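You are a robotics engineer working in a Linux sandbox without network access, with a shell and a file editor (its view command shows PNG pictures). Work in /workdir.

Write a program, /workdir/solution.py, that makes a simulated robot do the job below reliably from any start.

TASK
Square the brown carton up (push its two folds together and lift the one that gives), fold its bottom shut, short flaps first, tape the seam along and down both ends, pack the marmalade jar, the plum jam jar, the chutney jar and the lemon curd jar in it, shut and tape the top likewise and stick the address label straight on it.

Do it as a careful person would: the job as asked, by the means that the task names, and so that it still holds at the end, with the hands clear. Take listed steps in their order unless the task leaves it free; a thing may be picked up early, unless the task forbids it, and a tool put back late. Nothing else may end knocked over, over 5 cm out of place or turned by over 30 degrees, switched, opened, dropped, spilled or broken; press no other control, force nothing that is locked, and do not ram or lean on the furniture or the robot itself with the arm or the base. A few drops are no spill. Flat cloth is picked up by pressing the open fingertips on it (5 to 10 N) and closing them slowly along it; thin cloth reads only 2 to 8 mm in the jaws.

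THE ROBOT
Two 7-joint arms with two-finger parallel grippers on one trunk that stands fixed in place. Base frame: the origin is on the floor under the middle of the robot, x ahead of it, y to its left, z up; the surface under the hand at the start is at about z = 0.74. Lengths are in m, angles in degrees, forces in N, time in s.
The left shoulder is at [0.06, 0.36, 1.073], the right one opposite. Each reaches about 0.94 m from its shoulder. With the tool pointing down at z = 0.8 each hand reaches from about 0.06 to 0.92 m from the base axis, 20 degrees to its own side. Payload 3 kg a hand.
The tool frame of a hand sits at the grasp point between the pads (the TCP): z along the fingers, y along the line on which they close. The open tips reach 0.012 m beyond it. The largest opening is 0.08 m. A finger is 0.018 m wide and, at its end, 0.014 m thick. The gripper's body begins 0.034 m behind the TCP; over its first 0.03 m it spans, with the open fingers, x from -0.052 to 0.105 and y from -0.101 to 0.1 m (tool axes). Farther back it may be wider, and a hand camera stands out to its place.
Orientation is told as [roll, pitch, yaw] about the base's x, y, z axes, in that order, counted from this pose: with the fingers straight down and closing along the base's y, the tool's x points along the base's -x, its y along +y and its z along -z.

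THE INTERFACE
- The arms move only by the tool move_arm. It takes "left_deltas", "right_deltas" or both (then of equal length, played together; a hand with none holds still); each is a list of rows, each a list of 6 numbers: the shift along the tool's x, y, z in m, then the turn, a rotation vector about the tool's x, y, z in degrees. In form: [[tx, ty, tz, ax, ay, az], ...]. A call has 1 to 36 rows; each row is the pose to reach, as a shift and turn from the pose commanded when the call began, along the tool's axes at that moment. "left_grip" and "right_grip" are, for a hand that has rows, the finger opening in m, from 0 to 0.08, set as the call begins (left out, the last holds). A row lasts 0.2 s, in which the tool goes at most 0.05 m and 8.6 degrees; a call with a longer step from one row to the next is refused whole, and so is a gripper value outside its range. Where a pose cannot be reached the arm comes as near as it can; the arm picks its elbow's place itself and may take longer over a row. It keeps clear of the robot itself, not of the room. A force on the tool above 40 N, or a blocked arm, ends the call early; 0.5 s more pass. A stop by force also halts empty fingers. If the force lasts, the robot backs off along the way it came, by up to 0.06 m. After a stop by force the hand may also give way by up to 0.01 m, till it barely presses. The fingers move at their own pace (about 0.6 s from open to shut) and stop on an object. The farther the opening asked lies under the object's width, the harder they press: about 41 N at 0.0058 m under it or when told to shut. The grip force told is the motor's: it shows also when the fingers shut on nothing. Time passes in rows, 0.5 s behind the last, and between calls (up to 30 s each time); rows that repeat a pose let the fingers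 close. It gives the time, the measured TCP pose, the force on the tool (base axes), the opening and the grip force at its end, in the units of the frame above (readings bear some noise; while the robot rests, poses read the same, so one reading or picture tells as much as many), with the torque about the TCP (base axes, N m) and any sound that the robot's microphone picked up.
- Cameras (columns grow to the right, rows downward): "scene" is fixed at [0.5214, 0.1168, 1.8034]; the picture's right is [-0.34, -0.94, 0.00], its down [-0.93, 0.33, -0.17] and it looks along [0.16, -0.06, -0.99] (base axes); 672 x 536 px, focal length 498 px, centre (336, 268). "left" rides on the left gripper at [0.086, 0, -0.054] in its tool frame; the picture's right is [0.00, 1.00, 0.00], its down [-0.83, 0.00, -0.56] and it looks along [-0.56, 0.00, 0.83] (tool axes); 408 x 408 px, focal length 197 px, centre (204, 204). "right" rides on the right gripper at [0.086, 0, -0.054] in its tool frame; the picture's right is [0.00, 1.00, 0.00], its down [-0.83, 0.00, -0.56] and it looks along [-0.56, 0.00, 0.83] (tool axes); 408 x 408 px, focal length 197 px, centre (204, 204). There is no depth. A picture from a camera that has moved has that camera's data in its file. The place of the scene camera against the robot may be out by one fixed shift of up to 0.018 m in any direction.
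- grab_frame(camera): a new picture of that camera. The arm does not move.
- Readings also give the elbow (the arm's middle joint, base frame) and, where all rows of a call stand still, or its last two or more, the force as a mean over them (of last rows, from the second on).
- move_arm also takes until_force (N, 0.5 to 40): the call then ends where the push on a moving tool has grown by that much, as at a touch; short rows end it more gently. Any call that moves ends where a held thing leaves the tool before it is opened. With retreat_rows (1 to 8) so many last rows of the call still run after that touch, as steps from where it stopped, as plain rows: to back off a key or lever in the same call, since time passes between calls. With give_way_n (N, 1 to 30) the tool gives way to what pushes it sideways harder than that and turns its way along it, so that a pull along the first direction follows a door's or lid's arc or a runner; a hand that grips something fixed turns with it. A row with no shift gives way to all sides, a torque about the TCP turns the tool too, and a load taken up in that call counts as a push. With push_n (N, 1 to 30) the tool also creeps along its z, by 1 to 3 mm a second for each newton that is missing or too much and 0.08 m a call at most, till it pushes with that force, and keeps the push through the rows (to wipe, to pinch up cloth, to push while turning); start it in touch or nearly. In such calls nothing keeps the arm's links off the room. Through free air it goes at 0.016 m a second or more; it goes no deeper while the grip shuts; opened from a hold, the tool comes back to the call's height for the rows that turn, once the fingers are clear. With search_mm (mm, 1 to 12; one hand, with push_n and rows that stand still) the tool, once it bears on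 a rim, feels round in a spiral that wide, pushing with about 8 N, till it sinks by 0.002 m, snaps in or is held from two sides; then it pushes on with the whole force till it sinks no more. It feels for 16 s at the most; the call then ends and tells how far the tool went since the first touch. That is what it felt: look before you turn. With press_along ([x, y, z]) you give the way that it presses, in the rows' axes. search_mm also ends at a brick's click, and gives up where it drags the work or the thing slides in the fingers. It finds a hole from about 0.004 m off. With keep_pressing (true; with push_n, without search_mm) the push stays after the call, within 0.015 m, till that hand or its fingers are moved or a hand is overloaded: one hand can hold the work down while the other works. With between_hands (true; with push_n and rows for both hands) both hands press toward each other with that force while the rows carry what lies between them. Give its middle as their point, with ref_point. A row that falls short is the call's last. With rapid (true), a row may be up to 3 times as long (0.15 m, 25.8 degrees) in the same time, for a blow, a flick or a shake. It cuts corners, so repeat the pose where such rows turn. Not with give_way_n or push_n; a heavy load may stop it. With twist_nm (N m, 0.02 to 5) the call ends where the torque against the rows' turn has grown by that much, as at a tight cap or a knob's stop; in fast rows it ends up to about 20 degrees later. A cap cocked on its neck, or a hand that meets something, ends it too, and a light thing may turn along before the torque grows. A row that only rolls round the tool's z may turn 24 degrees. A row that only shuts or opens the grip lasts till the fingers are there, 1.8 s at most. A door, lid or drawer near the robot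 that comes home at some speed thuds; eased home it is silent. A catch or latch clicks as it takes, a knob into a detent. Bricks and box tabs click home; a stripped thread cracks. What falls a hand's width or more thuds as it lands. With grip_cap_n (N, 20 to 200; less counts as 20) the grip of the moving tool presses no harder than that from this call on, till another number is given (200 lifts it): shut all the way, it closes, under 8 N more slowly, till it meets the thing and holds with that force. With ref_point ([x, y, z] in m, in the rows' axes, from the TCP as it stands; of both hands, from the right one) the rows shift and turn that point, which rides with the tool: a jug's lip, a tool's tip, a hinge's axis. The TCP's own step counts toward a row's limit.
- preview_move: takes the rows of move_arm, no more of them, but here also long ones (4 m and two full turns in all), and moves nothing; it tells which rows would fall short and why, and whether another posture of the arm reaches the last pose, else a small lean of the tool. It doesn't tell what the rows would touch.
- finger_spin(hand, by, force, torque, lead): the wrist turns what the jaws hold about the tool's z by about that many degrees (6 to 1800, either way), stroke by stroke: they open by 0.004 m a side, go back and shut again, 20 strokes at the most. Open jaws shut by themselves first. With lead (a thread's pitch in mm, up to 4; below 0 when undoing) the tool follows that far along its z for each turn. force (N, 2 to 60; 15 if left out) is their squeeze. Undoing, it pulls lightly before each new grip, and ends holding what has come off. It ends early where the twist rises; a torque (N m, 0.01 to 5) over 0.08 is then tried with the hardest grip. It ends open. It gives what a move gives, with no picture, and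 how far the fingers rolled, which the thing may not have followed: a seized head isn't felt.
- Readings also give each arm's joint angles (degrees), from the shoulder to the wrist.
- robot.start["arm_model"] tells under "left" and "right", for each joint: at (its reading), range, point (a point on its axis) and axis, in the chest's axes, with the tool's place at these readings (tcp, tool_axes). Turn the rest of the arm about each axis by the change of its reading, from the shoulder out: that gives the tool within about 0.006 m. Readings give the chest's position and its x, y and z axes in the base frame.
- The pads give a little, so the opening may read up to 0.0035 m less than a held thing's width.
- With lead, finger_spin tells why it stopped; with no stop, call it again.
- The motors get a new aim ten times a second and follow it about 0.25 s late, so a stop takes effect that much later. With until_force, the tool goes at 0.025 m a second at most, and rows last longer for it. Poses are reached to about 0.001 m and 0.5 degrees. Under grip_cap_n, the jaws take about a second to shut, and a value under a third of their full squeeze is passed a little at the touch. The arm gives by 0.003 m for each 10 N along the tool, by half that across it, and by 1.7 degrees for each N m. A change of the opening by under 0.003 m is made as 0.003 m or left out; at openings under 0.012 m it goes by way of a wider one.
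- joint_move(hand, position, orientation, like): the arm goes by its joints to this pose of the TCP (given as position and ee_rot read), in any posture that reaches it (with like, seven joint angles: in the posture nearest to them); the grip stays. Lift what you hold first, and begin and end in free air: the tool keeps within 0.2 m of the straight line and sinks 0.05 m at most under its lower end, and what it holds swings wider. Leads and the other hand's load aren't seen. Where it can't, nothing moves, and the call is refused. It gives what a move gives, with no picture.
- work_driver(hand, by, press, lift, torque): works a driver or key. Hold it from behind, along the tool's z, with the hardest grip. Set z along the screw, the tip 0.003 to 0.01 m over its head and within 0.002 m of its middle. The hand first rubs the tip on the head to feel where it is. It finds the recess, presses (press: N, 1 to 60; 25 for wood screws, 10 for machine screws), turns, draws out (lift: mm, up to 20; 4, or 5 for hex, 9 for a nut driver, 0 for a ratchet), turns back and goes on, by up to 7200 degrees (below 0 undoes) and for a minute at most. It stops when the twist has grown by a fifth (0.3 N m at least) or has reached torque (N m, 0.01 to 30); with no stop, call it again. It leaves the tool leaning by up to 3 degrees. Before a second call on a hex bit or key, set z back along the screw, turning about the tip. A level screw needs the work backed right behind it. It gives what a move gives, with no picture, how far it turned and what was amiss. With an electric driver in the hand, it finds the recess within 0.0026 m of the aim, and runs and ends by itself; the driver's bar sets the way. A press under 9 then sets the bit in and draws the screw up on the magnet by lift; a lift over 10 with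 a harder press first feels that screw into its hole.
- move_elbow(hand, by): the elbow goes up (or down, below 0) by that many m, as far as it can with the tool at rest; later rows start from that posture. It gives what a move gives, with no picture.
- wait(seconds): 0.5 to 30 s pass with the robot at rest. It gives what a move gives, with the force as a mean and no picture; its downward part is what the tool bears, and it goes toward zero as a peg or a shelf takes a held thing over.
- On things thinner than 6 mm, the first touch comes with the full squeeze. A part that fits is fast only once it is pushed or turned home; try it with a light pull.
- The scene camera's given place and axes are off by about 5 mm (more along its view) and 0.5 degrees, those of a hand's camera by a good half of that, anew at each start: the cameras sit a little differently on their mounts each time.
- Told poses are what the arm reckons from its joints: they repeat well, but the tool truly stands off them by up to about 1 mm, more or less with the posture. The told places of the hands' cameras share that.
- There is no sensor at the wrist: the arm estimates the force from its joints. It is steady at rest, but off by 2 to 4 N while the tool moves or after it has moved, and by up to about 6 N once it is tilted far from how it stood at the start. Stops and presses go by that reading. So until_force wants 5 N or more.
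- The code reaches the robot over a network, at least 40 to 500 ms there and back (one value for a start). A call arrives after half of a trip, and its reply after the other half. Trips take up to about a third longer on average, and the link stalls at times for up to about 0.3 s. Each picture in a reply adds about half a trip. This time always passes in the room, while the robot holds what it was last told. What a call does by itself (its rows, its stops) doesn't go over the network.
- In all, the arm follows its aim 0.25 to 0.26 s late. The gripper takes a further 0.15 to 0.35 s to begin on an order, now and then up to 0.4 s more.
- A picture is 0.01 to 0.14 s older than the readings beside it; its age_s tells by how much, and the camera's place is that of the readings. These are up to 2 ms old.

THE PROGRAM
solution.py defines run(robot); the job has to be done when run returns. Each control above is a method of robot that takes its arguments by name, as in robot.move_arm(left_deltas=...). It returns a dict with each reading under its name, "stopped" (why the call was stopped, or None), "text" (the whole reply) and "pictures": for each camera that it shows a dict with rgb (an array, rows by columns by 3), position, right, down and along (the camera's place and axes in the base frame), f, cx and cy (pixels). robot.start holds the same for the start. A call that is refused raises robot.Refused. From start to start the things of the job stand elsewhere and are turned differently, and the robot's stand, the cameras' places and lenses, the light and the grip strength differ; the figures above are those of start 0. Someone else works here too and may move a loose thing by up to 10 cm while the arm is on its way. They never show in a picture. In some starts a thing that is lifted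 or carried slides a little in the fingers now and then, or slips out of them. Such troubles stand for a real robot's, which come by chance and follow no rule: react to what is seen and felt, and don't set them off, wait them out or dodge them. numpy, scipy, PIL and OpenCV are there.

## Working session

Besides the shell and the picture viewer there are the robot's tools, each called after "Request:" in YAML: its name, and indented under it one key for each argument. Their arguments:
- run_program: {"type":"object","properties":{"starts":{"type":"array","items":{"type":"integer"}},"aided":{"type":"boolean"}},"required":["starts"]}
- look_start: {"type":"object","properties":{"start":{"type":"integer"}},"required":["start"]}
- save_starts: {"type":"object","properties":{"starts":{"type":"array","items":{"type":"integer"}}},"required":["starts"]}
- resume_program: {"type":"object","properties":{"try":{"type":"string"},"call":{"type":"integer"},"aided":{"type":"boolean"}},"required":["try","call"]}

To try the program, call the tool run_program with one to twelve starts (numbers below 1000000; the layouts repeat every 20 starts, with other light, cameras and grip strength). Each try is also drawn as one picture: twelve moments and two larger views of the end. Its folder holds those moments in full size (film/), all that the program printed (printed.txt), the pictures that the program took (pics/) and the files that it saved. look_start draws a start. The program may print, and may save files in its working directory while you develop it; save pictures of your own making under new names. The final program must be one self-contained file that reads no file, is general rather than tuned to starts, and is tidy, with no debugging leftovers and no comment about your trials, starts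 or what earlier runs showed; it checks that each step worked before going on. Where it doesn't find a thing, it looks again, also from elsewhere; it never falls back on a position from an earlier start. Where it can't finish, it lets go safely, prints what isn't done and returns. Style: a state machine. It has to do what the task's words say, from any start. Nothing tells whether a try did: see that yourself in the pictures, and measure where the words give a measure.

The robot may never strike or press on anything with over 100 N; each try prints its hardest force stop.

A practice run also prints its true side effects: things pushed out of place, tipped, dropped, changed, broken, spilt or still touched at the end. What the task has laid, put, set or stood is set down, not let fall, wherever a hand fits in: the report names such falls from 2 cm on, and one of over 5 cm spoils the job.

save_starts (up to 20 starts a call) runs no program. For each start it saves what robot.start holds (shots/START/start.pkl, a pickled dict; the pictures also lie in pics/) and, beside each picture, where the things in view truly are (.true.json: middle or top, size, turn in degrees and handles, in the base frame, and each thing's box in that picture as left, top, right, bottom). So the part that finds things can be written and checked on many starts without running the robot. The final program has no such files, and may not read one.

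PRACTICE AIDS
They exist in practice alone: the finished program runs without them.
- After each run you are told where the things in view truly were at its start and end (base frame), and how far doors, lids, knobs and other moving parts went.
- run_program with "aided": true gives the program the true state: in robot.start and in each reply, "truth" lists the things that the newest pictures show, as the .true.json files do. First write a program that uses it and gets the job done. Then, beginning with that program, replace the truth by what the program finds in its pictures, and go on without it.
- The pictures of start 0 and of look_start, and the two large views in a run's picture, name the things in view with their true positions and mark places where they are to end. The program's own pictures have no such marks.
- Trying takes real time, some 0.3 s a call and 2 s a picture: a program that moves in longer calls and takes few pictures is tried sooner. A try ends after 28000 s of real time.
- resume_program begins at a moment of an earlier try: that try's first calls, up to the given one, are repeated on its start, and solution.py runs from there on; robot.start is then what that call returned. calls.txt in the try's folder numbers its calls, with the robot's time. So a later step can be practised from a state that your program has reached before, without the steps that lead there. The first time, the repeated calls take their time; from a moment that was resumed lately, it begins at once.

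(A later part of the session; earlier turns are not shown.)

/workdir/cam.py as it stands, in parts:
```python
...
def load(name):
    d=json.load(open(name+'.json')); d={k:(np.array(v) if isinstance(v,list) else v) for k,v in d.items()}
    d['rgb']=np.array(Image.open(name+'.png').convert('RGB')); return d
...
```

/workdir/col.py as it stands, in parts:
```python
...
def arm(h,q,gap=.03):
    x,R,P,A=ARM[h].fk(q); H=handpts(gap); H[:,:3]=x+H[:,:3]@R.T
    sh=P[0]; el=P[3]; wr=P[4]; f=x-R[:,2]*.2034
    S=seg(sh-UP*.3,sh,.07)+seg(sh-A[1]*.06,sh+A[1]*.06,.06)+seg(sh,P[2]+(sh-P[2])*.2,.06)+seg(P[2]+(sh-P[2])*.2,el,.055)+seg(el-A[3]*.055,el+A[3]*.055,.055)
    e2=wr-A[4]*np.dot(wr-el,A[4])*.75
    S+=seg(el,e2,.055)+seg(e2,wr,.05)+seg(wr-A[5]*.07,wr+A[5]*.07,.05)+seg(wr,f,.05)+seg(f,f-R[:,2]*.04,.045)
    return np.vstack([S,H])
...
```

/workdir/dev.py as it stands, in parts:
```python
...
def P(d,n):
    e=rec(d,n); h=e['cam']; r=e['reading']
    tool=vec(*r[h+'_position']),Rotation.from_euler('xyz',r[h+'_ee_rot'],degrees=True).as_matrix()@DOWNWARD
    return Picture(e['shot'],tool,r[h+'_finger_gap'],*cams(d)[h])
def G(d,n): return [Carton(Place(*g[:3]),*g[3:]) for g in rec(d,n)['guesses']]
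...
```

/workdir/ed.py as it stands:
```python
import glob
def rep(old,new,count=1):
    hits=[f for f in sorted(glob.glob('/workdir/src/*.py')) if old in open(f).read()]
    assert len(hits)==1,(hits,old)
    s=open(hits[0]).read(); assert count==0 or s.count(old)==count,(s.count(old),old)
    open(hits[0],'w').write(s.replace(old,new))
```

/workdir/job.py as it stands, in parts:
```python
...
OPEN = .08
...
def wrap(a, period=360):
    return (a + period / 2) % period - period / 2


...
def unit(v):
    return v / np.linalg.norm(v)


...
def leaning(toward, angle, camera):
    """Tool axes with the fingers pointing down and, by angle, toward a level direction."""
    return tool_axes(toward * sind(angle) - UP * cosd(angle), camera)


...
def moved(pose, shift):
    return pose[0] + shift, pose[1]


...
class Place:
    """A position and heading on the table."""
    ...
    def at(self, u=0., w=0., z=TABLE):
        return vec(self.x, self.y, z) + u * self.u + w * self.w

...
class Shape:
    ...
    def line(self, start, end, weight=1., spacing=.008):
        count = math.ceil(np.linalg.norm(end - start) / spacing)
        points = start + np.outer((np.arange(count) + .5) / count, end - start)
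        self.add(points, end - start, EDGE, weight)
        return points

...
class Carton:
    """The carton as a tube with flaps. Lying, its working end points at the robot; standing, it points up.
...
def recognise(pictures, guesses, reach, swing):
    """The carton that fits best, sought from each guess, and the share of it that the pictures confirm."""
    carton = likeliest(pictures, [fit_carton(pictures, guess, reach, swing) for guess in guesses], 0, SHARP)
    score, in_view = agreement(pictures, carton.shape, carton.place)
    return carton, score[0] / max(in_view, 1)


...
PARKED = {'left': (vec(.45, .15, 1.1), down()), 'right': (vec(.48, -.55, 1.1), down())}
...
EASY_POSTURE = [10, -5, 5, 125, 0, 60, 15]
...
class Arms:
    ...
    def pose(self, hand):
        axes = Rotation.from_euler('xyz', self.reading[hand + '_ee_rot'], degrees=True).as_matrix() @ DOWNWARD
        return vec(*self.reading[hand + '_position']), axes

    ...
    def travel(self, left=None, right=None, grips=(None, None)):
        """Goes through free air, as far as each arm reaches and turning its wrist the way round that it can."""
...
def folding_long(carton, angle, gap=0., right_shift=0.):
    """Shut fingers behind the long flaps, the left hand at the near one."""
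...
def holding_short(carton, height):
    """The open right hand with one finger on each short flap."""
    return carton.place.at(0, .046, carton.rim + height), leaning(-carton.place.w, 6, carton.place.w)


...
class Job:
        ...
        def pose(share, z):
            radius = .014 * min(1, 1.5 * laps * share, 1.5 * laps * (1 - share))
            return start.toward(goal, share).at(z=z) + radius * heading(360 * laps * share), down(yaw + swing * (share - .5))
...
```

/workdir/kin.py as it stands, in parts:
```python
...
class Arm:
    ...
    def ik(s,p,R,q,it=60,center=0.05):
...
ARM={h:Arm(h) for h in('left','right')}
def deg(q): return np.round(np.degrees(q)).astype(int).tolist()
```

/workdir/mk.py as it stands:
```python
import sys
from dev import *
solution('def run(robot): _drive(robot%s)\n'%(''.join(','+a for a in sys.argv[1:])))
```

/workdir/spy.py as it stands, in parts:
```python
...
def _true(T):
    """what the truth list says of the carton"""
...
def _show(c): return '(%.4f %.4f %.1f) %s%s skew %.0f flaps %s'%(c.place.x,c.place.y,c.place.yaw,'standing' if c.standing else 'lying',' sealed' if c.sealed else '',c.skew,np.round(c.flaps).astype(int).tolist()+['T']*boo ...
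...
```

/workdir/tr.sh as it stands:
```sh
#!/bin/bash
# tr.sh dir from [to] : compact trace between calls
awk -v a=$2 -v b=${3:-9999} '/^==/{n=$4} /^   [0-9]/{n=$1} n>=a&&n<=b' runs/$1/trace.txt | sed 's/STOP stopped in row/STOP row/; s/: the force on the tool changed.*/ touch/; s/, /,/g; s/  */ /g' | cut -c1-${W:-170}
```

View /workdir/v/a.png

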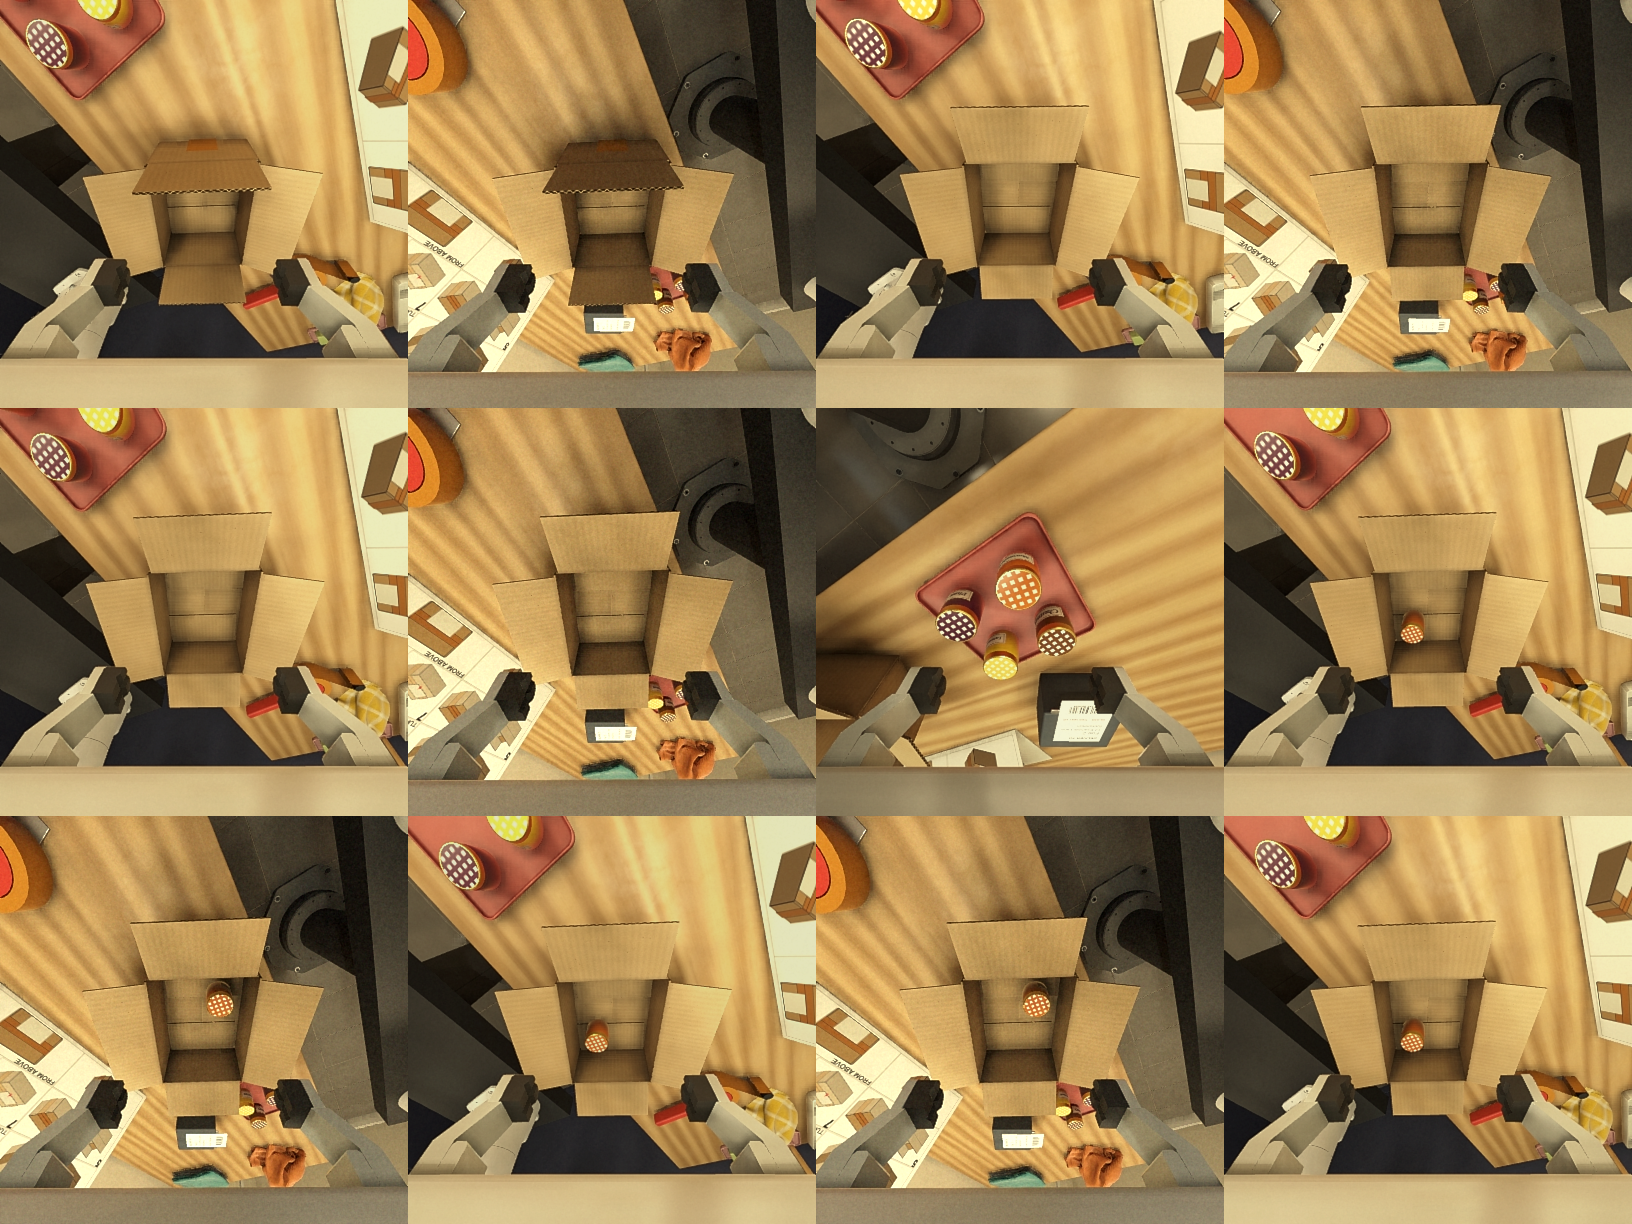

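```bash
cd /workdir; cat > t6.py <<'EOF'
# re-run recognise on stored inspect shots; print the ones that disagree with truth
from dev import *
exec(open('spy.py').read())
import os
bad=tot=0
for d in sys.argv[1:]:
  for d in sorted(glob.glob('runs/'+d)):
    d=d[5:]; E=[pickle.load(open(f,'rb')) for f in sorted(glob.glob('runs/%s/shot_*'%d))]; E=[e for e in E if e['tag']=='inspect']
    groups={}
    for e in E: groups.setdefault(e['t'],[]).append(e)
    for es in groups.values():
        T={}; [T.update(e['truth']) for e in es]; t=_true(T); ps=[P(d,e['n']) for e in es]
        c,q=recognise(ps,G(d,es[0]['n']),.03,20); tot+=1
        k='top' if c.sealed else 'bottom'; tf=t[k]; off=''
        if c.standing:
            a=[f for f in tf[:2] if f is not None]; b=[f for f in tf[2:] if f is not None]
            if a and max(min(abs(x-y) for y in a) for x in c.flaps[:2])>12 and len(a)==2: off+=' LONG'
            if b and max(min(abs(x-y) for y in b) for x in c.flaps[2:])>12 and len(b)==2 and max(c.flaps[:2])<60: off+=' SHORT'
            if k+'_c' in t and math.hypot(t[k+'_c'][0]-c.place.x,t[k+'_c'][1]-c.place.y)>.004: off+=' PLACE'
        if 'yaw' in t and abs(wrap(t['yaw']-c.place.yaw,180))>1.6: off+=' YAW'
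        if 'skew' in t and abs(t['skew']-c.skew)>5: off+=' SKEW'
        if q<.1: off+=' LOWQ'
        if off: bad+=1; print(d,es[0]['n'],_show(c),'q%.2f'%q,off,'|',t.get(k+'_c'),t.get('yaw'),tf,t.get('skew'))
print(bad,'of',tot)
EOF
python3 - <<'EOF'
from ed import rep
rep('''        self.panels.append(np.column_stack([along, across, np.cross(along, across), corner]))
        for start, run in ((corner, along), (corner + across, along), (corner, across), (corner + along, across)):
            self.line(start, start + run)

    def seen_from(self, eye):
        """The marks that no panel hides."""
        points, shown = self.marks[:, :3], np.ones(len(self.marks), bool)
        for panel in self.panels:
            into = np.linalg.inv(panel[:, :3]).T
            start, end = (points - panel[:, 3]) @ into, (eye - panel[:, 3]) @ into
''','''        first = len(self.marks)
        for start, run in ((corner, along), (corner + across, along), (corner, across), (corner + along, across)):
            self.line(start, start + run)
        into = np.linalg.inv([along, across, unit(np.cross(along, across))])
        self.panels.append((corner, into, slice(first, len(self.marks))))

    def seen_from(self, eye):
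        """The marks that no panel hides. A panel seen edge-on shows one line only, so its rim counts for less."""
        marks, shown = self.marks.copy(), np.ones(len(self.marks), bool)
        for corner, into, rim in self.panels:
            start, end = (marks[:, :3] - corner) @ into, (eye - corner) @ into
            marks[rim, 7] *= np.interp(abs(end[2]), [.01, .04], [.4, 1])
''')
rep("        return self.marks[shown]\n","        return marks[shown]\n")
rep("[.006, .02, .02, 0])","[.006, .02, .02, .003])")
rep('''        self.travel(**{hand: PARKED[hand] for hand in hands})
        for hand in hands:
            if np.abs(np.subtract(self.reading[hand + '_joint angles'], EASY_POSTURE)[[2, 4]]).max() > 45:
''','''        self.travel(**{hand: PARKED[hand] for hand in hands})
        for hand in hands:
            if self.winding(hand) > 45:
''')
rep('''    def park(self, *hands):''','''    def winding(self, hand):
        """How far an arm is twisted about its upper arm or forearm."""
        return np.abs(self.reading[hand + '_joint angles'])[[2, 4]].max()

    def park(self, *hands):''')
rep('''        self.arms.travel(**views, grips=(OPEN, OPEN))
''','''        for hand in views:
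            if self.arms.winding(hand) > 90:
                self.arms.park(hand)
        self.arms.travel(**views, grips=(OPEN, OPEN))
''')
EOF
time python3 t6.py '059*' '058*' '057*'
```

```text
058_start3 55 (0.4746 -0.2174 -123.8) standing skew 88 flaps [42, 41, 105, 70] q0.18  SHORT | [0.4745, -0.2185, 0.917] -124.0 [46, 46, 89, 89] 87
1 of 50
real	1m39.372s
user	1m38.884s
sys	0m1.123s
```

```bash
cd /workdir; tail -1 runs/059_start3/calls.txt
python3 mk.py setbacks=0 "resume=('059_start3',183)"
```

```text
211 542.4 s move_arm
```

Request:
resume_program:
  try: "059_start3"
  call: 183
  aided: true

```text
start 3: the program ran to its end; ended at 602 s after 71 calls; force stops 0; side effects: parcel left top is still touched; parcel right top is still touched; parcel front top is still touched; picture: runs/060_start3/film.png
truly, at the start (base frame, m): brown carton middle [0.536, -0.194, 0.742], turned -95.0 degrees; marmalade jar middle [0.429, 0.154, 0.771], turned -98.0 degrees; brown carton inside top [0.491, -0.19, 0.818], turned -95.0 degrees; plum jam jar middle [0.434, 0.073, 0.771], turned -89.0 degrees; chutney jar middle [0.511, 0.159, 0.771], turned -80.0 degrees; lemon curd jar middle [0.516, 0.078, 0.771], turned -71.0 degrees; address label middle [0.663, 0.131, 0.815], turned -120.0 degrees; brown carton left top flap middle [0.623, -0.171, 0.748], turned to 0.0 degrees (shut 90.0, open 0.0); brown carton front top flap middle [0.624, -0.202, 0.742], turned to 0.0 degrees (shut 90.0, open 0.0); brown carton left wall middle [0.538, -0.164, 0.748], turned to 2.0 degrees (shut 90.0, open 0.0); brown carton back top flap middle [0.612, -0.351, 0.751], turned to 0.0 degrees (shut 90.0, open 0.0); brown carton left bottom flap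 middle [0.454, -0.157, 0.748], turned to 0.0 degrees (shut 90.0, open 0.0); brown carton back wall middle [0.523, -0.344, 0.751], turned to 178.0 degrees (shut 90.0, open 0.0); brown carton front bottom flap middle [0.447, -0.187, 0.742], turned to 0.0 degrees (shut 90.0, open 0.0); carton leaflet middle [0.863, -0.251, 0.873], turned -88.0 degrees; brown carton back bottom flap middle [0.435, -0.336, 0.751], turned to 0.0 degrees (shut 90.0, open 0.0)
truly, at the end (base frame, m): brown carton middle [0.419, -0.185, 0.792], turned 60.0 degrees; marmalade jar middle [0.442, -0.241, 0.774], turned -98.0 degrees; brown carton inside top [0.486, -0.223, 0.748], turned 60.0 degrees; plum jam jar middle [0.499, -0.274, 0.774], turned -87.0 degrees; chutney jar middle [0.482, -0.168, 0.774], turned -80.0 degrees; address label middle [0.663, 0.131, 0.815], turned -120.0 degrees; brown carton front top flap middle [0.416, -0.183, 0.881], turned to -6.5 degrees (shut 90.0, open 0.0); brown carton back wall middle [0.556, -0.256, 0.792], turned to 92.6 degrees (shut 90.0, open 0.0); brown carton right top flap middle [0.525, -0.158, 0.822], turned to 116.4 degrees (shut 90.0, open 0.0); brown carton back top flap middle [0.587, -0.274, 0.855], turned to -72.3 degrees (shut 90.0, open 0.0); brown carton left top flap middle [0.45, -0.283, 0.822], turned to 116.6 degrees (shut 90.0, open 0.0); brown carton back bottom flap middle [0.523, -0.237, 0.742], turned to 90.1 degrees (shut 90.0, open 0.0); brown carton front bottom flap middle [0.452, -0.204, 0.742], turned to 90.1 degrees (shut 90.0, open 0.0); brown carton left bottom flap middle [0.452, -0.279, 0.746], turned to 89.8 degrees (shut 90.0, open 0.0); brown carton right wall middle [0.541, -0.128, 0.792], turned to 87.4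 degrees (shut 90.0, open 0.0); brown carton left wall middle [0.434, -0.313, 0.792], turned to 87.4 degrees (shut 90.0, open 0.0)
truly, parts that move: brown carton left top flap turns from 90 (shut) to 0 (open) degrees: 0 at the start, -137.4 to 118.3 on the way, 116.6 at the end; brown carton front top flap turns from 90 (shut) to 0 (open) degrees: 0 at the start, -135.9 to 1.3 on the way, -6.5 at the end; brown carton left wall turns from 90 (shut) to 0 (open) degrees: 2 at the start, 2 to 87.4 on the way, 87.4 at the end; brown carton back top flap turns from 90 (shut) to 0 (open) degrees: 0 at the start, -135.8 to 2.2 on the way, -72.3 at the end; brown carton left bottom flap turns from 90 (shut) to 0 (open) degrees: 0 at the start, 0 to 89.9 on the way, 89.8 at the end; brown carton back wall turns from 90 (shut) to 0 (open) degrees: 178 at the start, 92.6 to 178 on the way, 92.6 at the end; brown carton front bottom flap turns from 90 (shut) to 0 (open) degrees: 0 at the start, 0 to 90.2 on the way, 90.1 at the end; brown carton back bottom flap turns from 90 (shut) to 0 (open) degrees: 0 at the start, 0 to 90.3 on the way, 90.1 at the end
shut_top: the left hand cannot reach [ 0.44 -0.19  0.89]
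halted at recover call 254
survey shove square stand fold_short fold_long hold_down take_gun lay_tape turn_round hold_down lay_tape return_gun shove tumble survey stand spread_long spread_short spread_long pack survey pack pack pack fold_short fold_short shut_top recover
```

```bash
cd /workdir; ./tr.sh 060_start3 183 230 | grep -E 'recog|locate' | tr '\n' ' ' | sed 's/ \. locate ([^)]*)//g; s/ 0.0s//g; s/standing sealed skew 90//g'; echo;  ./tr.sh 060_start3 231 | sed "s/'bottom_c.*'yaw'/yaw/; s/'bottom': \[[^]]*\],//" | W=220 cat; grep -n -A24 'def short2' steps.py | cut -c1-200; grep -A3 '^   254' runs/060_start3/trace.txt | head -1 | cut -c150-500
```

```text
 . recognise (0.4768 -0.2152 -119.5)  flaps [-71,-70,-67,-68] q0.186  q0.29  q0.02  q0.02  q0.02  q0.50  . recognise (0.4772 -0.2144 -119.5)  flaps [-70,-70,-66,-74] q0.169  q0.33  q0.37  q0.02  q0.02  q0.42  . recognise (0.4772 -0.2150 -119.5)  flaps [-69,-71,-66,-69] q0.171  q0.34  q0.38  q0.33  q0.02  q0.61  . recognise (0.4768 -0.2150 -119.5)  flaps [-71,-70,-67,-68] q0.176  q0.33  q0.38  q0.32  q0.46 
== inspect call 231 t548
 232 t551.2 m L [0.535,-0.11,1.033] F[0.3,0.3,0.5] g0.0798 q[20,26,30,92,-13,66,-67] R [0.417,-0.319,1.033] F[-1.7,0.5,0.6] g0.0800 q[23,-32,-17,155,-10,57,-46] 
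 . recognise (0.4768 -0.2150 -119.5) standing sealed skew 90 flaps [-71,-70,-66,-67] q0.177
 true {yaw: -120.2,'top': [-73,-72,-71,-70],'skew': 87} 1.4s
== fold_short call 234 t551
 235 t556.7 m L [0.601,0.007,0.964] F[-1.3,-0.1,-0.7] g0.0798 q[15,24,17,104,8,53,-3] R [0.351,-0.436,0.964] F[0.7,1.0,0.9] g0.0800 q[-4,-40,-19,172,1,44,9] 
 236 t559.3 m L [0.599,0.007,0.845] F[-0.2,-0.3,0.9] g0.0798 q[16,35,16,106,6,41,-5] R [0.35,-0.436,0.846] F[-0.6,1.1,-0.2] g0.0800 q[-18,-10,7,172,46,19,-26] 
 237 t564.3 m L [0.528,-0.119,0.817] F[0.5,-1.3,5.8] g0.0800 q[24,42,21,102,11,35,1] R [0.421,-0.311,0.818] F[-0.4,0.8,5.9] g0.0800 q[-3,6,15,158,82,14,-38] 
 238 t567.0 m L [0.54,-0.1,0.877] F[-0.1,-0.8,0.4] g0.0798 q[21,35,22,104,12,41,0] R [0.412,-0.329,0.878] F[0.1,0.1,0.6] g0.0800 q[-5,-10,13,166,58,22,-17] 
 239 t568.5 m L [0.54,-0.1,0.988] F[0.2,-1.0,-0.5] g0.0798 q[19,25,23,101,13,53,3] R [0.411,-0.329,0.989] F[-1.5,1.1,1.0] g0.0800 q[-13,-33,14,165,38,44,2] 
== inspect call 239 t568
 240 t571.7 m L [0.535,-0.11,1.033] F[-1.3,-0.8,-1.1] g0.0798 q[19,26,31,92,-14,66,-66] R [0.418,-0.319,1.034] F[-1.6,0.6,-1.3] g0.0800 q[-4,-32,10,155,7,57,-60] 
 . recognise (0.4788 -0.2130 -120.0) standing sealed skew 90 flaps [-71,-71,68,38] q0.151
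 true {yaw: -120.2,'top': [-73,-72,52,53],'skew': 87} 2.7s
== fold_short call 242 t572
 243 t578.3 m L [0.553,-0.082,0.993] F[-0.7,-0.9,1.3] g0.0798 q[18,24,22,101,14,54,1] R [0.404,-0.342,0.994] F[-0.8,0.5,0.8] g0.0800 q[-15,-35,13,166,37,46,1] 
 244 t579.8 m L [0.552,-0.083,0.873] F[0.6,-0.5,1.7] g0.0798 q[19,35,21,104,12,42,-2] R [0.403,-0.343,0.874] F[0.5,0.3,0.5] g0.0800 q[-5,-11,10,167,58,22,-19] 
 245 t582.8 m L [0.532,-0.118,0.818] F[-1.1,-1.4,8.8] g0.0800 q[23,42,21,101,11,36,0] R [0.423,-0.308,0.817] F[-1.9,0.6,5.2] g0.0800 q[-1,7,14,158,83,13,-38] 
 246 t584.8 m L [0.543,-0.1,0.877] F[0.0,0.2,-0.8] g0.0798 q[21,35,22,103,12,42,0] R [0.413,-0.326,0.878] F[-0.6,0.8,0.8] g0.0800 q[-3,-10,11,166,58,21,-16] 
 247 t586.1 m L [0.543,-0.099,0.987] F[-0.3,-0.1,-0.7] g0.0798 q[19,25,23,101,13,53,2] R [0.412,-0.327,0.988] F[-1.4,0.6,-0.5] g0.0800 q[-12,-33,14,165,38,43,3] 
== inspect call 247 t586
 248 t589.3 m L [0.538,-0.108,1.032] F[-1.8,1.2,-0.8] g0.0798 q[19,26,31,92,-14,66,-67] R [0.419,-0.316,1.034] F[-0.4,0.5,-1.2] g0.0800 q[-3,-31,10,155,6,57,-58] 
 . recognise (0.4792 -0.2158 -118.7) standing sealed skew 90 flaps [-64,-67,56,61] q0.141
 true {yaw: -120.2,'top': [-73,-72,56,57],'skew': 87} 2.5s
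== shut_top call 250 t589
 251 t595.7 m L [0.33,-0.134,0.981] F[1.2,0.1,0.0] g0.0000 q[36,4,26,133,-27,29,56] R [0.519,-0.237,0.964] F[-1.2,1.4,0.5] g0.0800 q[12,-1,2,137,5,49,-141] 
 252 t597.1 m L [0.328,-0.135,0.86] F[-0.3,-0.5,-0.1] g0.0000 q[43,20,16,131,-53,18,78] R [0.519,-0.237,0.914] F[-0.9,0.3,1.0] g0.0800 q[12,4,2,139,6,42,-142] 
 253 t599.0 m R [0.519,-0.237,0.828] F[-2.2,0.9,7.4] g0.0800 q[11,16,3,139,6,29,-143] 
 254 t601.4 m L [0.4,-0.174,0.904] F[-2.7,0.9,-1.4] g0.0000 q[47,22,9,121,-68,18,88] left hand out of reach,approached as far as the arm can: row 8 (row 8: the arm would 
 SETBACK the left hand cannot reach [ 0.44 -0.19 0.89]
== recover call 254 t601
169:def short2(c,u,s,a):
170-    ln=np.interp(a,[-40,30],[13,20]); R=frame(z=-UP*cosd(ln)-s*u*sind(ln),y=-u)
171-    return arc(c-UP*.004+s*u*.104,s*u,a,ln-11,np.interp(a,[0,90],[.058,.042]),.009)-R@V(0,s*.047,.005),R
172-def long2(c,u,s,a):
173-    d=s*np.cross(UP,u); ln=np.interp(a,[-40,30],[20,42]); R=frame(z=-UP*cosd(ln)-d*sind(ln),x=d)
174-    return arc(c+d*.075,d,a,ln,np.interp(a,[0,90],[.058,.048]))-R@V(0,0,.004),R
175-def out(q,d): return q[0]+d,q[1]
176-def along(b,h,d): return [float(x) for x in b.cmd[h][1].T@d]
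177-def handover(b,c,u):
178-    w=np.cross(UP,u); Lq=long2(c,u,-1,85); Rq=out(long2(c,u,1,90),u*.065); E=endhold(c,u,.008)
179-    b.go2([out(Lq,-u*.05),out(E,-w*.022)],[Rq],v=.012,w=7)
180-    b.go('left',E,E,grip=.05,v=.008); b.go('left',endhold(c,u,.001),v=.004)
181-    press(b,'left',18,keep_pressing=True)
182-    b.go('right',above(Rq,.03),out(Rq,UP*.12+u*.12),(V(.55,-.5,1.06),rpy(0,0,60)),(V(.52,-.53,1.06),rpy()))
183-def getgun(b,g,yaw):
184-    G=rot(UP,yaw); p=g+G@GRIP
185-    b.go('right',(p+UP*.1,G@rpy()),(p,G@rpy()),grip=.06); b.grip('right',0,5)
186-    b.go('right',(p+UP*.12,None),v=.02); b.go('right',(p+UP*.3,None))
187-def halftape2(b,c,u):
188-    def P(a,z,f): return gtool(c+a*u+UP*z,u,f)
189-    def stroke(poses,d,F):
190-        b.play({'right':[b.cmd['right']]*5+b.path(b.cmd['right'],poses,.008,5)},push_n=F,press_along=along(b,'right',d)); b.sync('right')
191-    b.go('right',P(.1,.07,55),P(0.003,.05,55),P(0.003,.022,55))
192-    stroke([P(.096,.022,55)],-UP,7); ff(b,'top'); print(b.pose('right')[0]-P(.096,0,55)[0])
193-    b.go('right',P(.105,.03,50),P(.132,.02,25),P(.132,-.001,12),P(.127,-.001,12),v=.012,w=6)
 can: row 8 (row 8: the arm would meet the other arm; short by 0.005 m and 2.0 degrees) 
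```

```bash
cd /workdir; tail -22 runs/045_start5/solution.py | cut -c1-200; cut -c1-170 runs/045_start5/printed.txt | head -24; cat col.py kin.py | cut -c1-200; grep -h -o 'the arm would meet[^;]*' -r runs/05*/trace.txt | sort | uniq -c
```

```text
import sys
sys.path.insert(0,'/workdir')
from steps import *
def run(robot):
    b=Bot(robot); c=V(.4685,-.2235,.843); u,w=axes(-122.7); yaw=-32.7
    S=lambda s,a:short2(c,u,s,a); Lg=lambda s,a:long2(c,u,s,a)
    def look(tag): b.show(tag); brief(tr(b,('scene',),tag))
    b.go2([out(S(-1,-70),-u*.015+UP*.12),out(S(-1,-70),-u*.015)],[out(S(1,-70),u*.015+UP*.12),out(S(1,-70),u*.015)],.08,.08)
    A=range(-70,121,10)
    b.go2([S(-1,a) for a in A],[S(1,a) for a in A],v=.02); look('short')
    b.go2([S(-1,70),above(S(-1,50),.07)],[S(1,70),above(S(1,50),.07)],v=.025); look('rest')
    Rh=frame(z=-UP*cosd(6)-w*sind(6),x=w); H=lambda z:(c+w*.046+UP*(z-.843),Rh)
    b.go2([(c-.16*w-.08*u+UP*.16,rpy(0,0,yaw)),out(Lg(-1,-70),-w*.015+UP*.1),out(Lg(-1,-70),-w*.015)],[(c+.16*u+UP*.17,rpy(0,0,yaw+90)),(c+.06*w+.05*u+UP*.14,rpy(0,0,yaw+170)),H(.92)],0,.08)
    b.go('right',H(.826),v=.015); look('hold')
    b.go('left',*[Lg(-1,a) for a in range(-70,1,10)],v=.02); look('L0')
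    b.go('left',*[Lg(-1,a) for a in range(10,41,10)],Lg(-1,45),v=.02); look('L45')
    b.go('right',H(.93),v=.025); b.go('right',out(Lg(1,-70),w*.015+UP*.08),out(Lg(1,-70),w*.015),grip=0); look('left')
    b.go('right',*[Lg(1,a) for a in range(-70,41,10)],v=.02); look('R40')
    A=range(50,93,7)
    b.go2([Lg(-1,a) for a in A],[Lg(1,a) for a in A],v=.015); look('92')
    b.go2([Lg(-1,50),above(Lg(-1,30),.07)],[Lg(1,50),above(Lg(1,30),.07)],v=.025); look('end')
short l 388.6 [0.526, -0.134, 0.817] F [-1.7, -3.1, 3.5] g 0.08
short r 388.6 [0.412, -0.315, 0.817] F [-2.2, 1.6, 10.9] g 0.08
 C[0.402, -0.184, 0.792] yaw57.0 tilt90 in[0.467, -0.226, 0.748] 57.0 kbf:90 kw:93 fbf:90 lbf:90 ltf:118 lw:87 rbf:90 rtf:117 rw:87
rest l 390.7 [0.532, -0.124, 0.936] F [-0.9, -1.2, -0.2] g 0.0798
rest r 390.7 [0.405, -0.323, 0.935] F [-1.4, 0.0, 0.3] g 0.08
 C[0.402, -0.184, 0.792] yaw57.0 tilt90 in[0.467, -0.226, 0.748] 57.0 ktf:-69 kw:93 ftf:-69 lbf:90 ltf:52 lw:87 rbf:90 rtf:51 rw:87
hold l 398.5 [0.328, -0.134, 0.853] F [0.3, -1.2, -0.5] g 0.0
hold r 398.5 [0.508, -0.25, 0.827] F [-0.9, -0.8, 6.4] g 0.08
 C[0.403, -0.185, 0.792] yaw58.0 tilt90 in[0.468, -0.226, 0.748] 58.0 kbf:90 ktf:-73 kw:93 fbf:90 ftf:-69 lbf:90 ltf:118 rbf:90 rtf:115
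L0 l 401.0 [0.393, -0.177, 0.905] F [-2.7, -0.2, -0.9] g 0.0
L0 r 401.0 [0.508, -0.249, 0.827] F [0.4, 0.2, 4.8] g 0.08
 C[0.403, -0.185, 0.792] yaw57.0 tilt90 in[0.468, -0.226, 0.748] 57.0 kbf:90 ktf:-73 kw:93 fbf:90 ftf:3 lbf:90 ltf:119 rbf:90 rtf:116
L45 l 403.8 [0.428, -0.198, 0.892] F [-3.2, 0.3, -0.4] g 0.0
L45 r 403.8 [0.508, -0.249, 0.827] F [0.5, 0.1, 4.4] g 0.08
 C[0.403, -0.185, 0.792] yaw57.0 tilt90 in[0.468, -0.226, 0.748] 57.0 kbf:90 ktf:-73 kw:93 fbf:90 ftf:44 lbf:90 ltf:119 rbf:90 rtf:116
left l 407.2 [0.427, -0.198, 0.892] F [-2.4, -0.7, 0.8] g 0.0
left r 407.2 [0.61, -0.315, 0.851] F [-2.6, -0.3, 0.6] g 0.0
 C[0.403, -0.185, 0.792] yaw57.0 tilt90 in[0.468, -0.226, 0.748] 57.0 ktf:-69 kw:93 fbf:90 ftf:44 lbf:90 ltf:89 lw:87 rtf:84 rw:87
R40 l 410.6 [0.427, -0.198, 0.892] F [-2.8, -0.1, -1.5] g 0.0
R40 r 410.6 [0.513, -0.252, 0.894] F [-0.5, -3.5, 2.2] g 0.0
 C[0.402, -0.184, 0.792] yaw58.0 tilt90 in[0.467, -0.225, 0.748] 58.0 kbf:90 ktf:40 kw:91 fbf:90 ftf:45 ltf:87 lw:89 rtf:87 rw:89
92 l 412.9 [0.442, -0.208, 0.859] F [-4.0, 2.0, 6.4] g 0.0
92 r 412.9 [0.496, -0.241, 0.859] F [1.1, -4.9, 14.6] g 0.0
 C[0.402, -0.184, 0.792] yaw58.0 tilt90 in[0.467, -0.225, 0.748] 58.0 kbf:90 ktf:90 kw:91 fbf:90 ftf:90 ltf:90 lw:89 rtf:90 rw:89
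from kin import *
def seg(a,b,r,n=None):
    n=n or max(2,int(np.linalg.norm(b-a)/0.03)+1); return [np.r_[a+(b-a)*t,r] for t in np.linspace(0,1,n)]
def handpts(gap=0.03):
    S=[]
    for z in(-.055,-.085): S+=seg(V(0,-.08,z),V(0,.08,z),.024)
    S+=seg(V(.03,0,-.09),V(.09,0,-.07),.012)+[V(.091,0,-.065,.022),V(-.04,0,-.062,.02)]
    for s in(-1,1): S+=seg(V(0,s*(gap/2+.008),.003),V(0,s*(gap/2+.014),-.03),.01,4)
    S+=seg(V(0,0,-.13),V(0,0,-.2),.046)
    return np.array(S)
def arm(h,q,gap=.03):
    x,R,P,A=ARM[h].fk(q); H=handpts(gap); H[:,:3]=x+H[:,:3]@R.T
    sh=P[0]; el=P[3]; wr=P[4]; f=x-R[:,2]*.2034
    S=seg(sh-UP*.3,sh,.07)+seg(sh-A[1]*.06,sh+A[1]*.06,.06)+seg(sh,P[2]+(sh-P[2])*.2,.06)+seg(P[2]+(sh-P[2])*.2,el,.055)+seg(el-A[3]*.055,el+A[3]*.055,.055)
    e2=wr-A[4]*np.dot(wr-el,A[4])*.75
    S+=seg(el,e2,.055)+seg(e2,wr,.05)+seg(wr-A[5]*.07,wr+A[5]*.07,.05)+seg(wr,f,.05)+seg(f,f-R[:,2]*.04,.045)
    return np.vstack([S,H])
GUN=np.array(seg(V(-.14,-.0165,0),V(-.03,-.0165,0),.015)+[V(.038+.033*cosd(a),.009+.033*sind(a),z,.021) for a in range(0,360,45) for z in(-.01,.01)]+seg(V(.142,-.05,-.016),V(.142,-.05,.016),.012,3)+se
def dist(A,B):
    D=np.linalg.norm(A[:,None,:3]-B[None,:,:3],axis=2)-A[:,None,3]-B[None,:,3]; return D.min()
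GRIP=V(-.055,-.0165,0); RG=Rot.from_euler('y',-33,degrees=True).as_matrix()@rpy()
def gtool(r,t,phi): G=gunR(t,phi); return r+G@(GRIP-ROLLER),G@RG
def gpts(r,t,phi): G=gunR(t,phi); S=GUN.copy(); S[:,:3]=r+(S[:,:3]-ROLLER)@G.T; return S
def stroke(c,u,f0=125,f1=30):
    return [(c+u*a+UP*z,f) for a,z,f in((-.119,-.045,f0),(-.119,.012,f0-10),(-.08,.014,100),(0,.014,85),(.06,.014,65),(.119,.014,f1+10),(.119,-.045,f1))]
import numpy as np,pickle,math
from scipy.spatial.transform import Rotation as Rot
from lib import *
_d=pickle.load(open('/workdir/shots/0/start.pkl','rb'))
def rodr(a,t):
    K=np.array([[0,-a[2],a[1]],[a[2],0,-a[0]],[-a[1],a[0],0]]); return np.eye(3)+math.sin(t)*K+(1-math.cos(t))*K@K
class Arm:
    def __init__(s,h):
        m=_d['arm_model'][h]; s.at=np.radians(m['at']); s.rng=np.radians(m['range']); c=V(0,0,1.073)
        s.pt=np.array(m['point'])+c; s.ax=np.array([unit(a) for a in m['axis']]); s.tcp=V(*m['tcp'])+c; s.R=np.array(m['tool_axes']).T
    def fk(s,q):
        R=np.eye(3);t=np.zeros(3);P=[];A=[]
        for i in range(7):
            P.append(R@s.pt[i]+t);A.append(R@s.ax[i])
            Ri=rodr(s.ax[i],q[i]-s.at[i]); t=R@(s.pt[i]-Ri@s.pt[i])+t; R=R@Ri
        return R@s.tcp+t,R@s.R,np.array(P),np.array(A)
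    def ik(s,p,R,q,it=60,center=0.05):
        q=q.copy(); mid=s.rng.mean(1); half=(s.rng[:,1]-s.rng[:,0])/2
        for k in range(it):
            x,Rx,P,A=s.fk(q); e=np.r_[p-x,0.3*Rot.from_matrix(R@Rx.T).as_rotvec()]
            J=np.vstack([np.cross(A,x-P).T,0.3*A.T]); Ji=J.T@np.linalg.inv(J@J.T+1e-4*np.eye(6))
            n=(q-mid)/half; dq=Ji@e
            if k<it-8: dq+=(np.eye(7)-Ji@J)@(-center*10*n**5)
            dq*=min(1,0.3/max(1e-9,abs(dq).max())); q=np.clip(q+dq,s.rng[:,0],s.rng[:,1])
        x,Rx,P,A=s.fk(q)
        return q,np.linalg.norm(p-x)+0.003*ang(R,Rx)
    def margin(s,q): return np.degrees(np.minimum(q-s.rng[:,0],s.rng[:,1]-q).min())
    def solve(s,p,R,n=8,seed=0):
        g=np.random.default_rng(seed); out=[]
        for k in range(n):
            q0=s.at if k==0 else np.clip(s.at+g.normal(size=7)*[0.7,0.5,0.7,0.3,1.2,0.6,1.5],s.rng[:,0],s.rng[:,1])
            q,e=s.ik(np.asarray(p,float),R,q0)
            if e<0.002: out.append(q)
        return out
    def track(s,poses,q):
        qs=[];worst=0
        for p,R in poses:
            q,e=s.ik(np.asarray(p,float),R,q,it=20); qs.append(q); worst=max(worst,e)
        return np.array(qs),worst
ARM={h:Arm(h) for h in('left','right')}
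def deg(q): return np.round(np.degrees(q)).astype(int).tolist()
      1 the arm would meet the other arm
```

```bash
cd /workdir; cat > t7.py <<'EOF'
import col,kin,numpy as np
from col import arm,dist,ARM,deg
import dev; from job import *
def fk(h,q): return ARM[h].fk(np.radians(q))
def near(A,B):
    D=np.linalg.norm(A[:,None,:3]-B[None,:,:3],axis=2)-A[:,None,3]-B[None,:,3]; i,j=np.unravel_index(D.argmin(),D.shape); return round(D.min(),3),A[i].round(2),B[j].round(2)
def family(h,pose,q0,n=9):
    out=[]
    for d in np.linspace(-60,60,n):
        q=np.radians(q0).copy(); q[0]+=math.radians(d); q[2]-=math.radians(d)
        q,e=ARM[h].ik(pose[0],pose[1],q,center=0)
        if e<.002: out.append(q)
    return out
if __name__=='__main__':
    ql,qr=[47,22,9,121,-68,18,88],[11,16,3,139,6,29,-143]
    for h,q in(('left',ql),('right',qr)): x,R,Pp,A=fk(h,q); print(h,x.round(3),'elbow',Pp[3].round(2),'wrist',Pp[4].round(2))
    print(near(arm('left',np.radians(ql),0),arm('right',np.radians(qr),.08)))
    c=Carton(Place(.479,-.2158,-119),True,True,90)
    for sh in(0,-.03):
      for a in(-6,45):
        L=moved(folding_long(c,a)[0],c.place.u*sh); R=holding_short(c,-.017)
        FL=family('left',L,ql,3); FR=family('right',R,qr,5)
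        print(sh,a,[deg(q)[:5:2] for q in FR])
        for q in FL: print('   ',deg(q),[float(near(arm('left',q,0),arm('right',r,.08))[0]) for r in FR])
EOF
python3 t7.py
```

```text
left [ 0.397 -0.177  0.908] elbow [0.18 0.21 1.34] wrist [ 0.34 -0.04  1.08]
right [ 0.522 -0.24   0.829] elbow [ 0.22 -0.32  1.35] wrist [ 0.45 -0.26  1.04]
(np.float64(0.009), array([ 0.4 , -0.18,  0.98,  0.02]), array([ 0.44, -0.19,  1.05,  0.05]))
0 -6 [[-28, 39, -19], [-13, 25, -7], [11, 3, 7], [35, -19, 20], [53, -36, 31]]
    [9, 32, 51, 120, -84, 34, 91] [0.02, 0.014, 0.012, 0.015, 0.022]
    [46, 22, 10, 122, -65, 18, 84] [0.02, 0.014, 0.012, 0.015, 0.022]
    [83, 23, -27, 126, -36, 8, 65] [0.02, 0.014, 0.012, 0.015, 0.022]
0 45 [[-28, 39, -19], [-13, 25, -7], [11, 3, 7], [35, -19, 20], [53, -36, 31]]
    [16, 36, 43, 114, -103, 34, 106] [0.018, 0.013, 0.011, 0.008, 0.006]
    [53, 28, 1, 113, -92, 16, 110] [0.018, 0.013, 0.011, 0.005, 0.004]
    [93, 37, -45, 116, -60, -3, 95] [0.018, 0.013, 0.011, 0.014, 0.015]
-0.03 -6 [[-28, 39, -19], [-13, 25, -7], [11, 3, 7], [35, -19, 20], [53, -36, 31]]
    [5, 30, 51, 123, -84, 31, 91] [0.035, 0.025, 0.016, 0.013, 0.015]
    [44, 20, 9, 125, -66, 15, 84] [0.035, 0.025, 0.016, 0.013, 0.015]
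    [80, 22, -28, 129, -39, 6, 65] [0.035, 0.025, 0.016, 0.013, 0.015]
-0.03 45 [[-28, 39, -19], [-13, 25, -7], [11, 3, 7], [35, -19, 20], [53, -36, 31]]
    [12, 35, 43, 116, -106, 32, 107] [0.031, 0.021, 0.014, 0.012, 0.012]
    [51, 27, -1, 115, -96, 14, 113] [0.031, 0.021, 0.014, 0.012, 0.012]
    [94, 38, -50, 118, -65, -8, 100] [0.031, 0.021, 0.014, 0.012, 0.012]
```

```bash
cd /workdir; grep true runs/060_start3/trace.txt | tail -3 | cut -c1-150; cat > t8.py <<'EOF'
from t7 import *
ql,qr=[47,22,9,121,-68,18,88],[11,16,3,139,6,29,-143]
for pl in (Place(.479,-.2158,-119),Place(.46,-.23,-124),Place(.5,-.2,-110),Place(.6,-.1,-115)):
  c=Carton(pl,True,True,90)
  for lean,sh in((6,0),(14,0),(14,-.02),(20,0)):
    o=[]
    for a in(-6,20,45):
        L=moved(folding_long(c,a)[0],c.place.u*sh); R=c.place.at(0,.046,c.rim-.017),leaning(-c.place.w,lean,c.place.w)
        FL=family('left',L,ql,3); FR=family('right',R,qr,5)
        o.append(min(float(near(arm('left',q,0),arm('right',r,.08))[0]) for r in FR for q in FL))
    print(pl.x,lean,sh,o)
EOF
python3 t8.py
```

```text
       true {'bottom_c': [0.4755, -0.2165, 0.746], 'bottom': [None, None, 90, 90], 'top_c': [0.476, -0.2165, 0.843], 'yaw': -120.2, 'top': [-73, -72, 
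       true {'bottom_c': [0.477, -0.2145, 0.746], 'bottom': [None, None, 90, 90], 'top_c': [0.477, -0.2145, 0.843], 'yaw': -120.2, 'top': [-73, -72, 5
       true {'bottom_c': [0.477, -0.2145, 0.746], 'bottom': [None, None, 90, 90], 'top_c': [0.477, -0.2145, 0.843], 'yaw': -120.2, 'top': [-73, -72, 5
0.479 6 0 [0.012, 0.005, 0.004]
0.479 14 0 [0.04, 0.031, 0.023]
0.479 14 -0.02 [0.041, 0.032, 0.028]
0.479 20 0 [0.061, 0.051, 0.043]
0.46 6 0 [0.012, 0.005, 0.004]
0.46 14 0 [0.04, 0.031, 0.024]
0.46 14 -0.02 [0.041, 0.032, 0.028]
0.46 20 0 [0.061, 0.051, 0.043]
0.5 6 0 [0.013, 0.006, 0.004]
0.5 14 0 [0.04, 0.03, 0.021]
0.5 14 -0.02 [0.041, 0.032, 0.028]
0.5 20 0 [0.051, 0.039, 0.03]
0.6 6 0 [0.013, 0.006, 0.003]
0.6 14 0 [0.04, 0.031, 0.021]
0.6 14 -0.02 [0.041, 0.032, 0.024]
0.6 20 0 [0.061, 0.051, 0.04]
```

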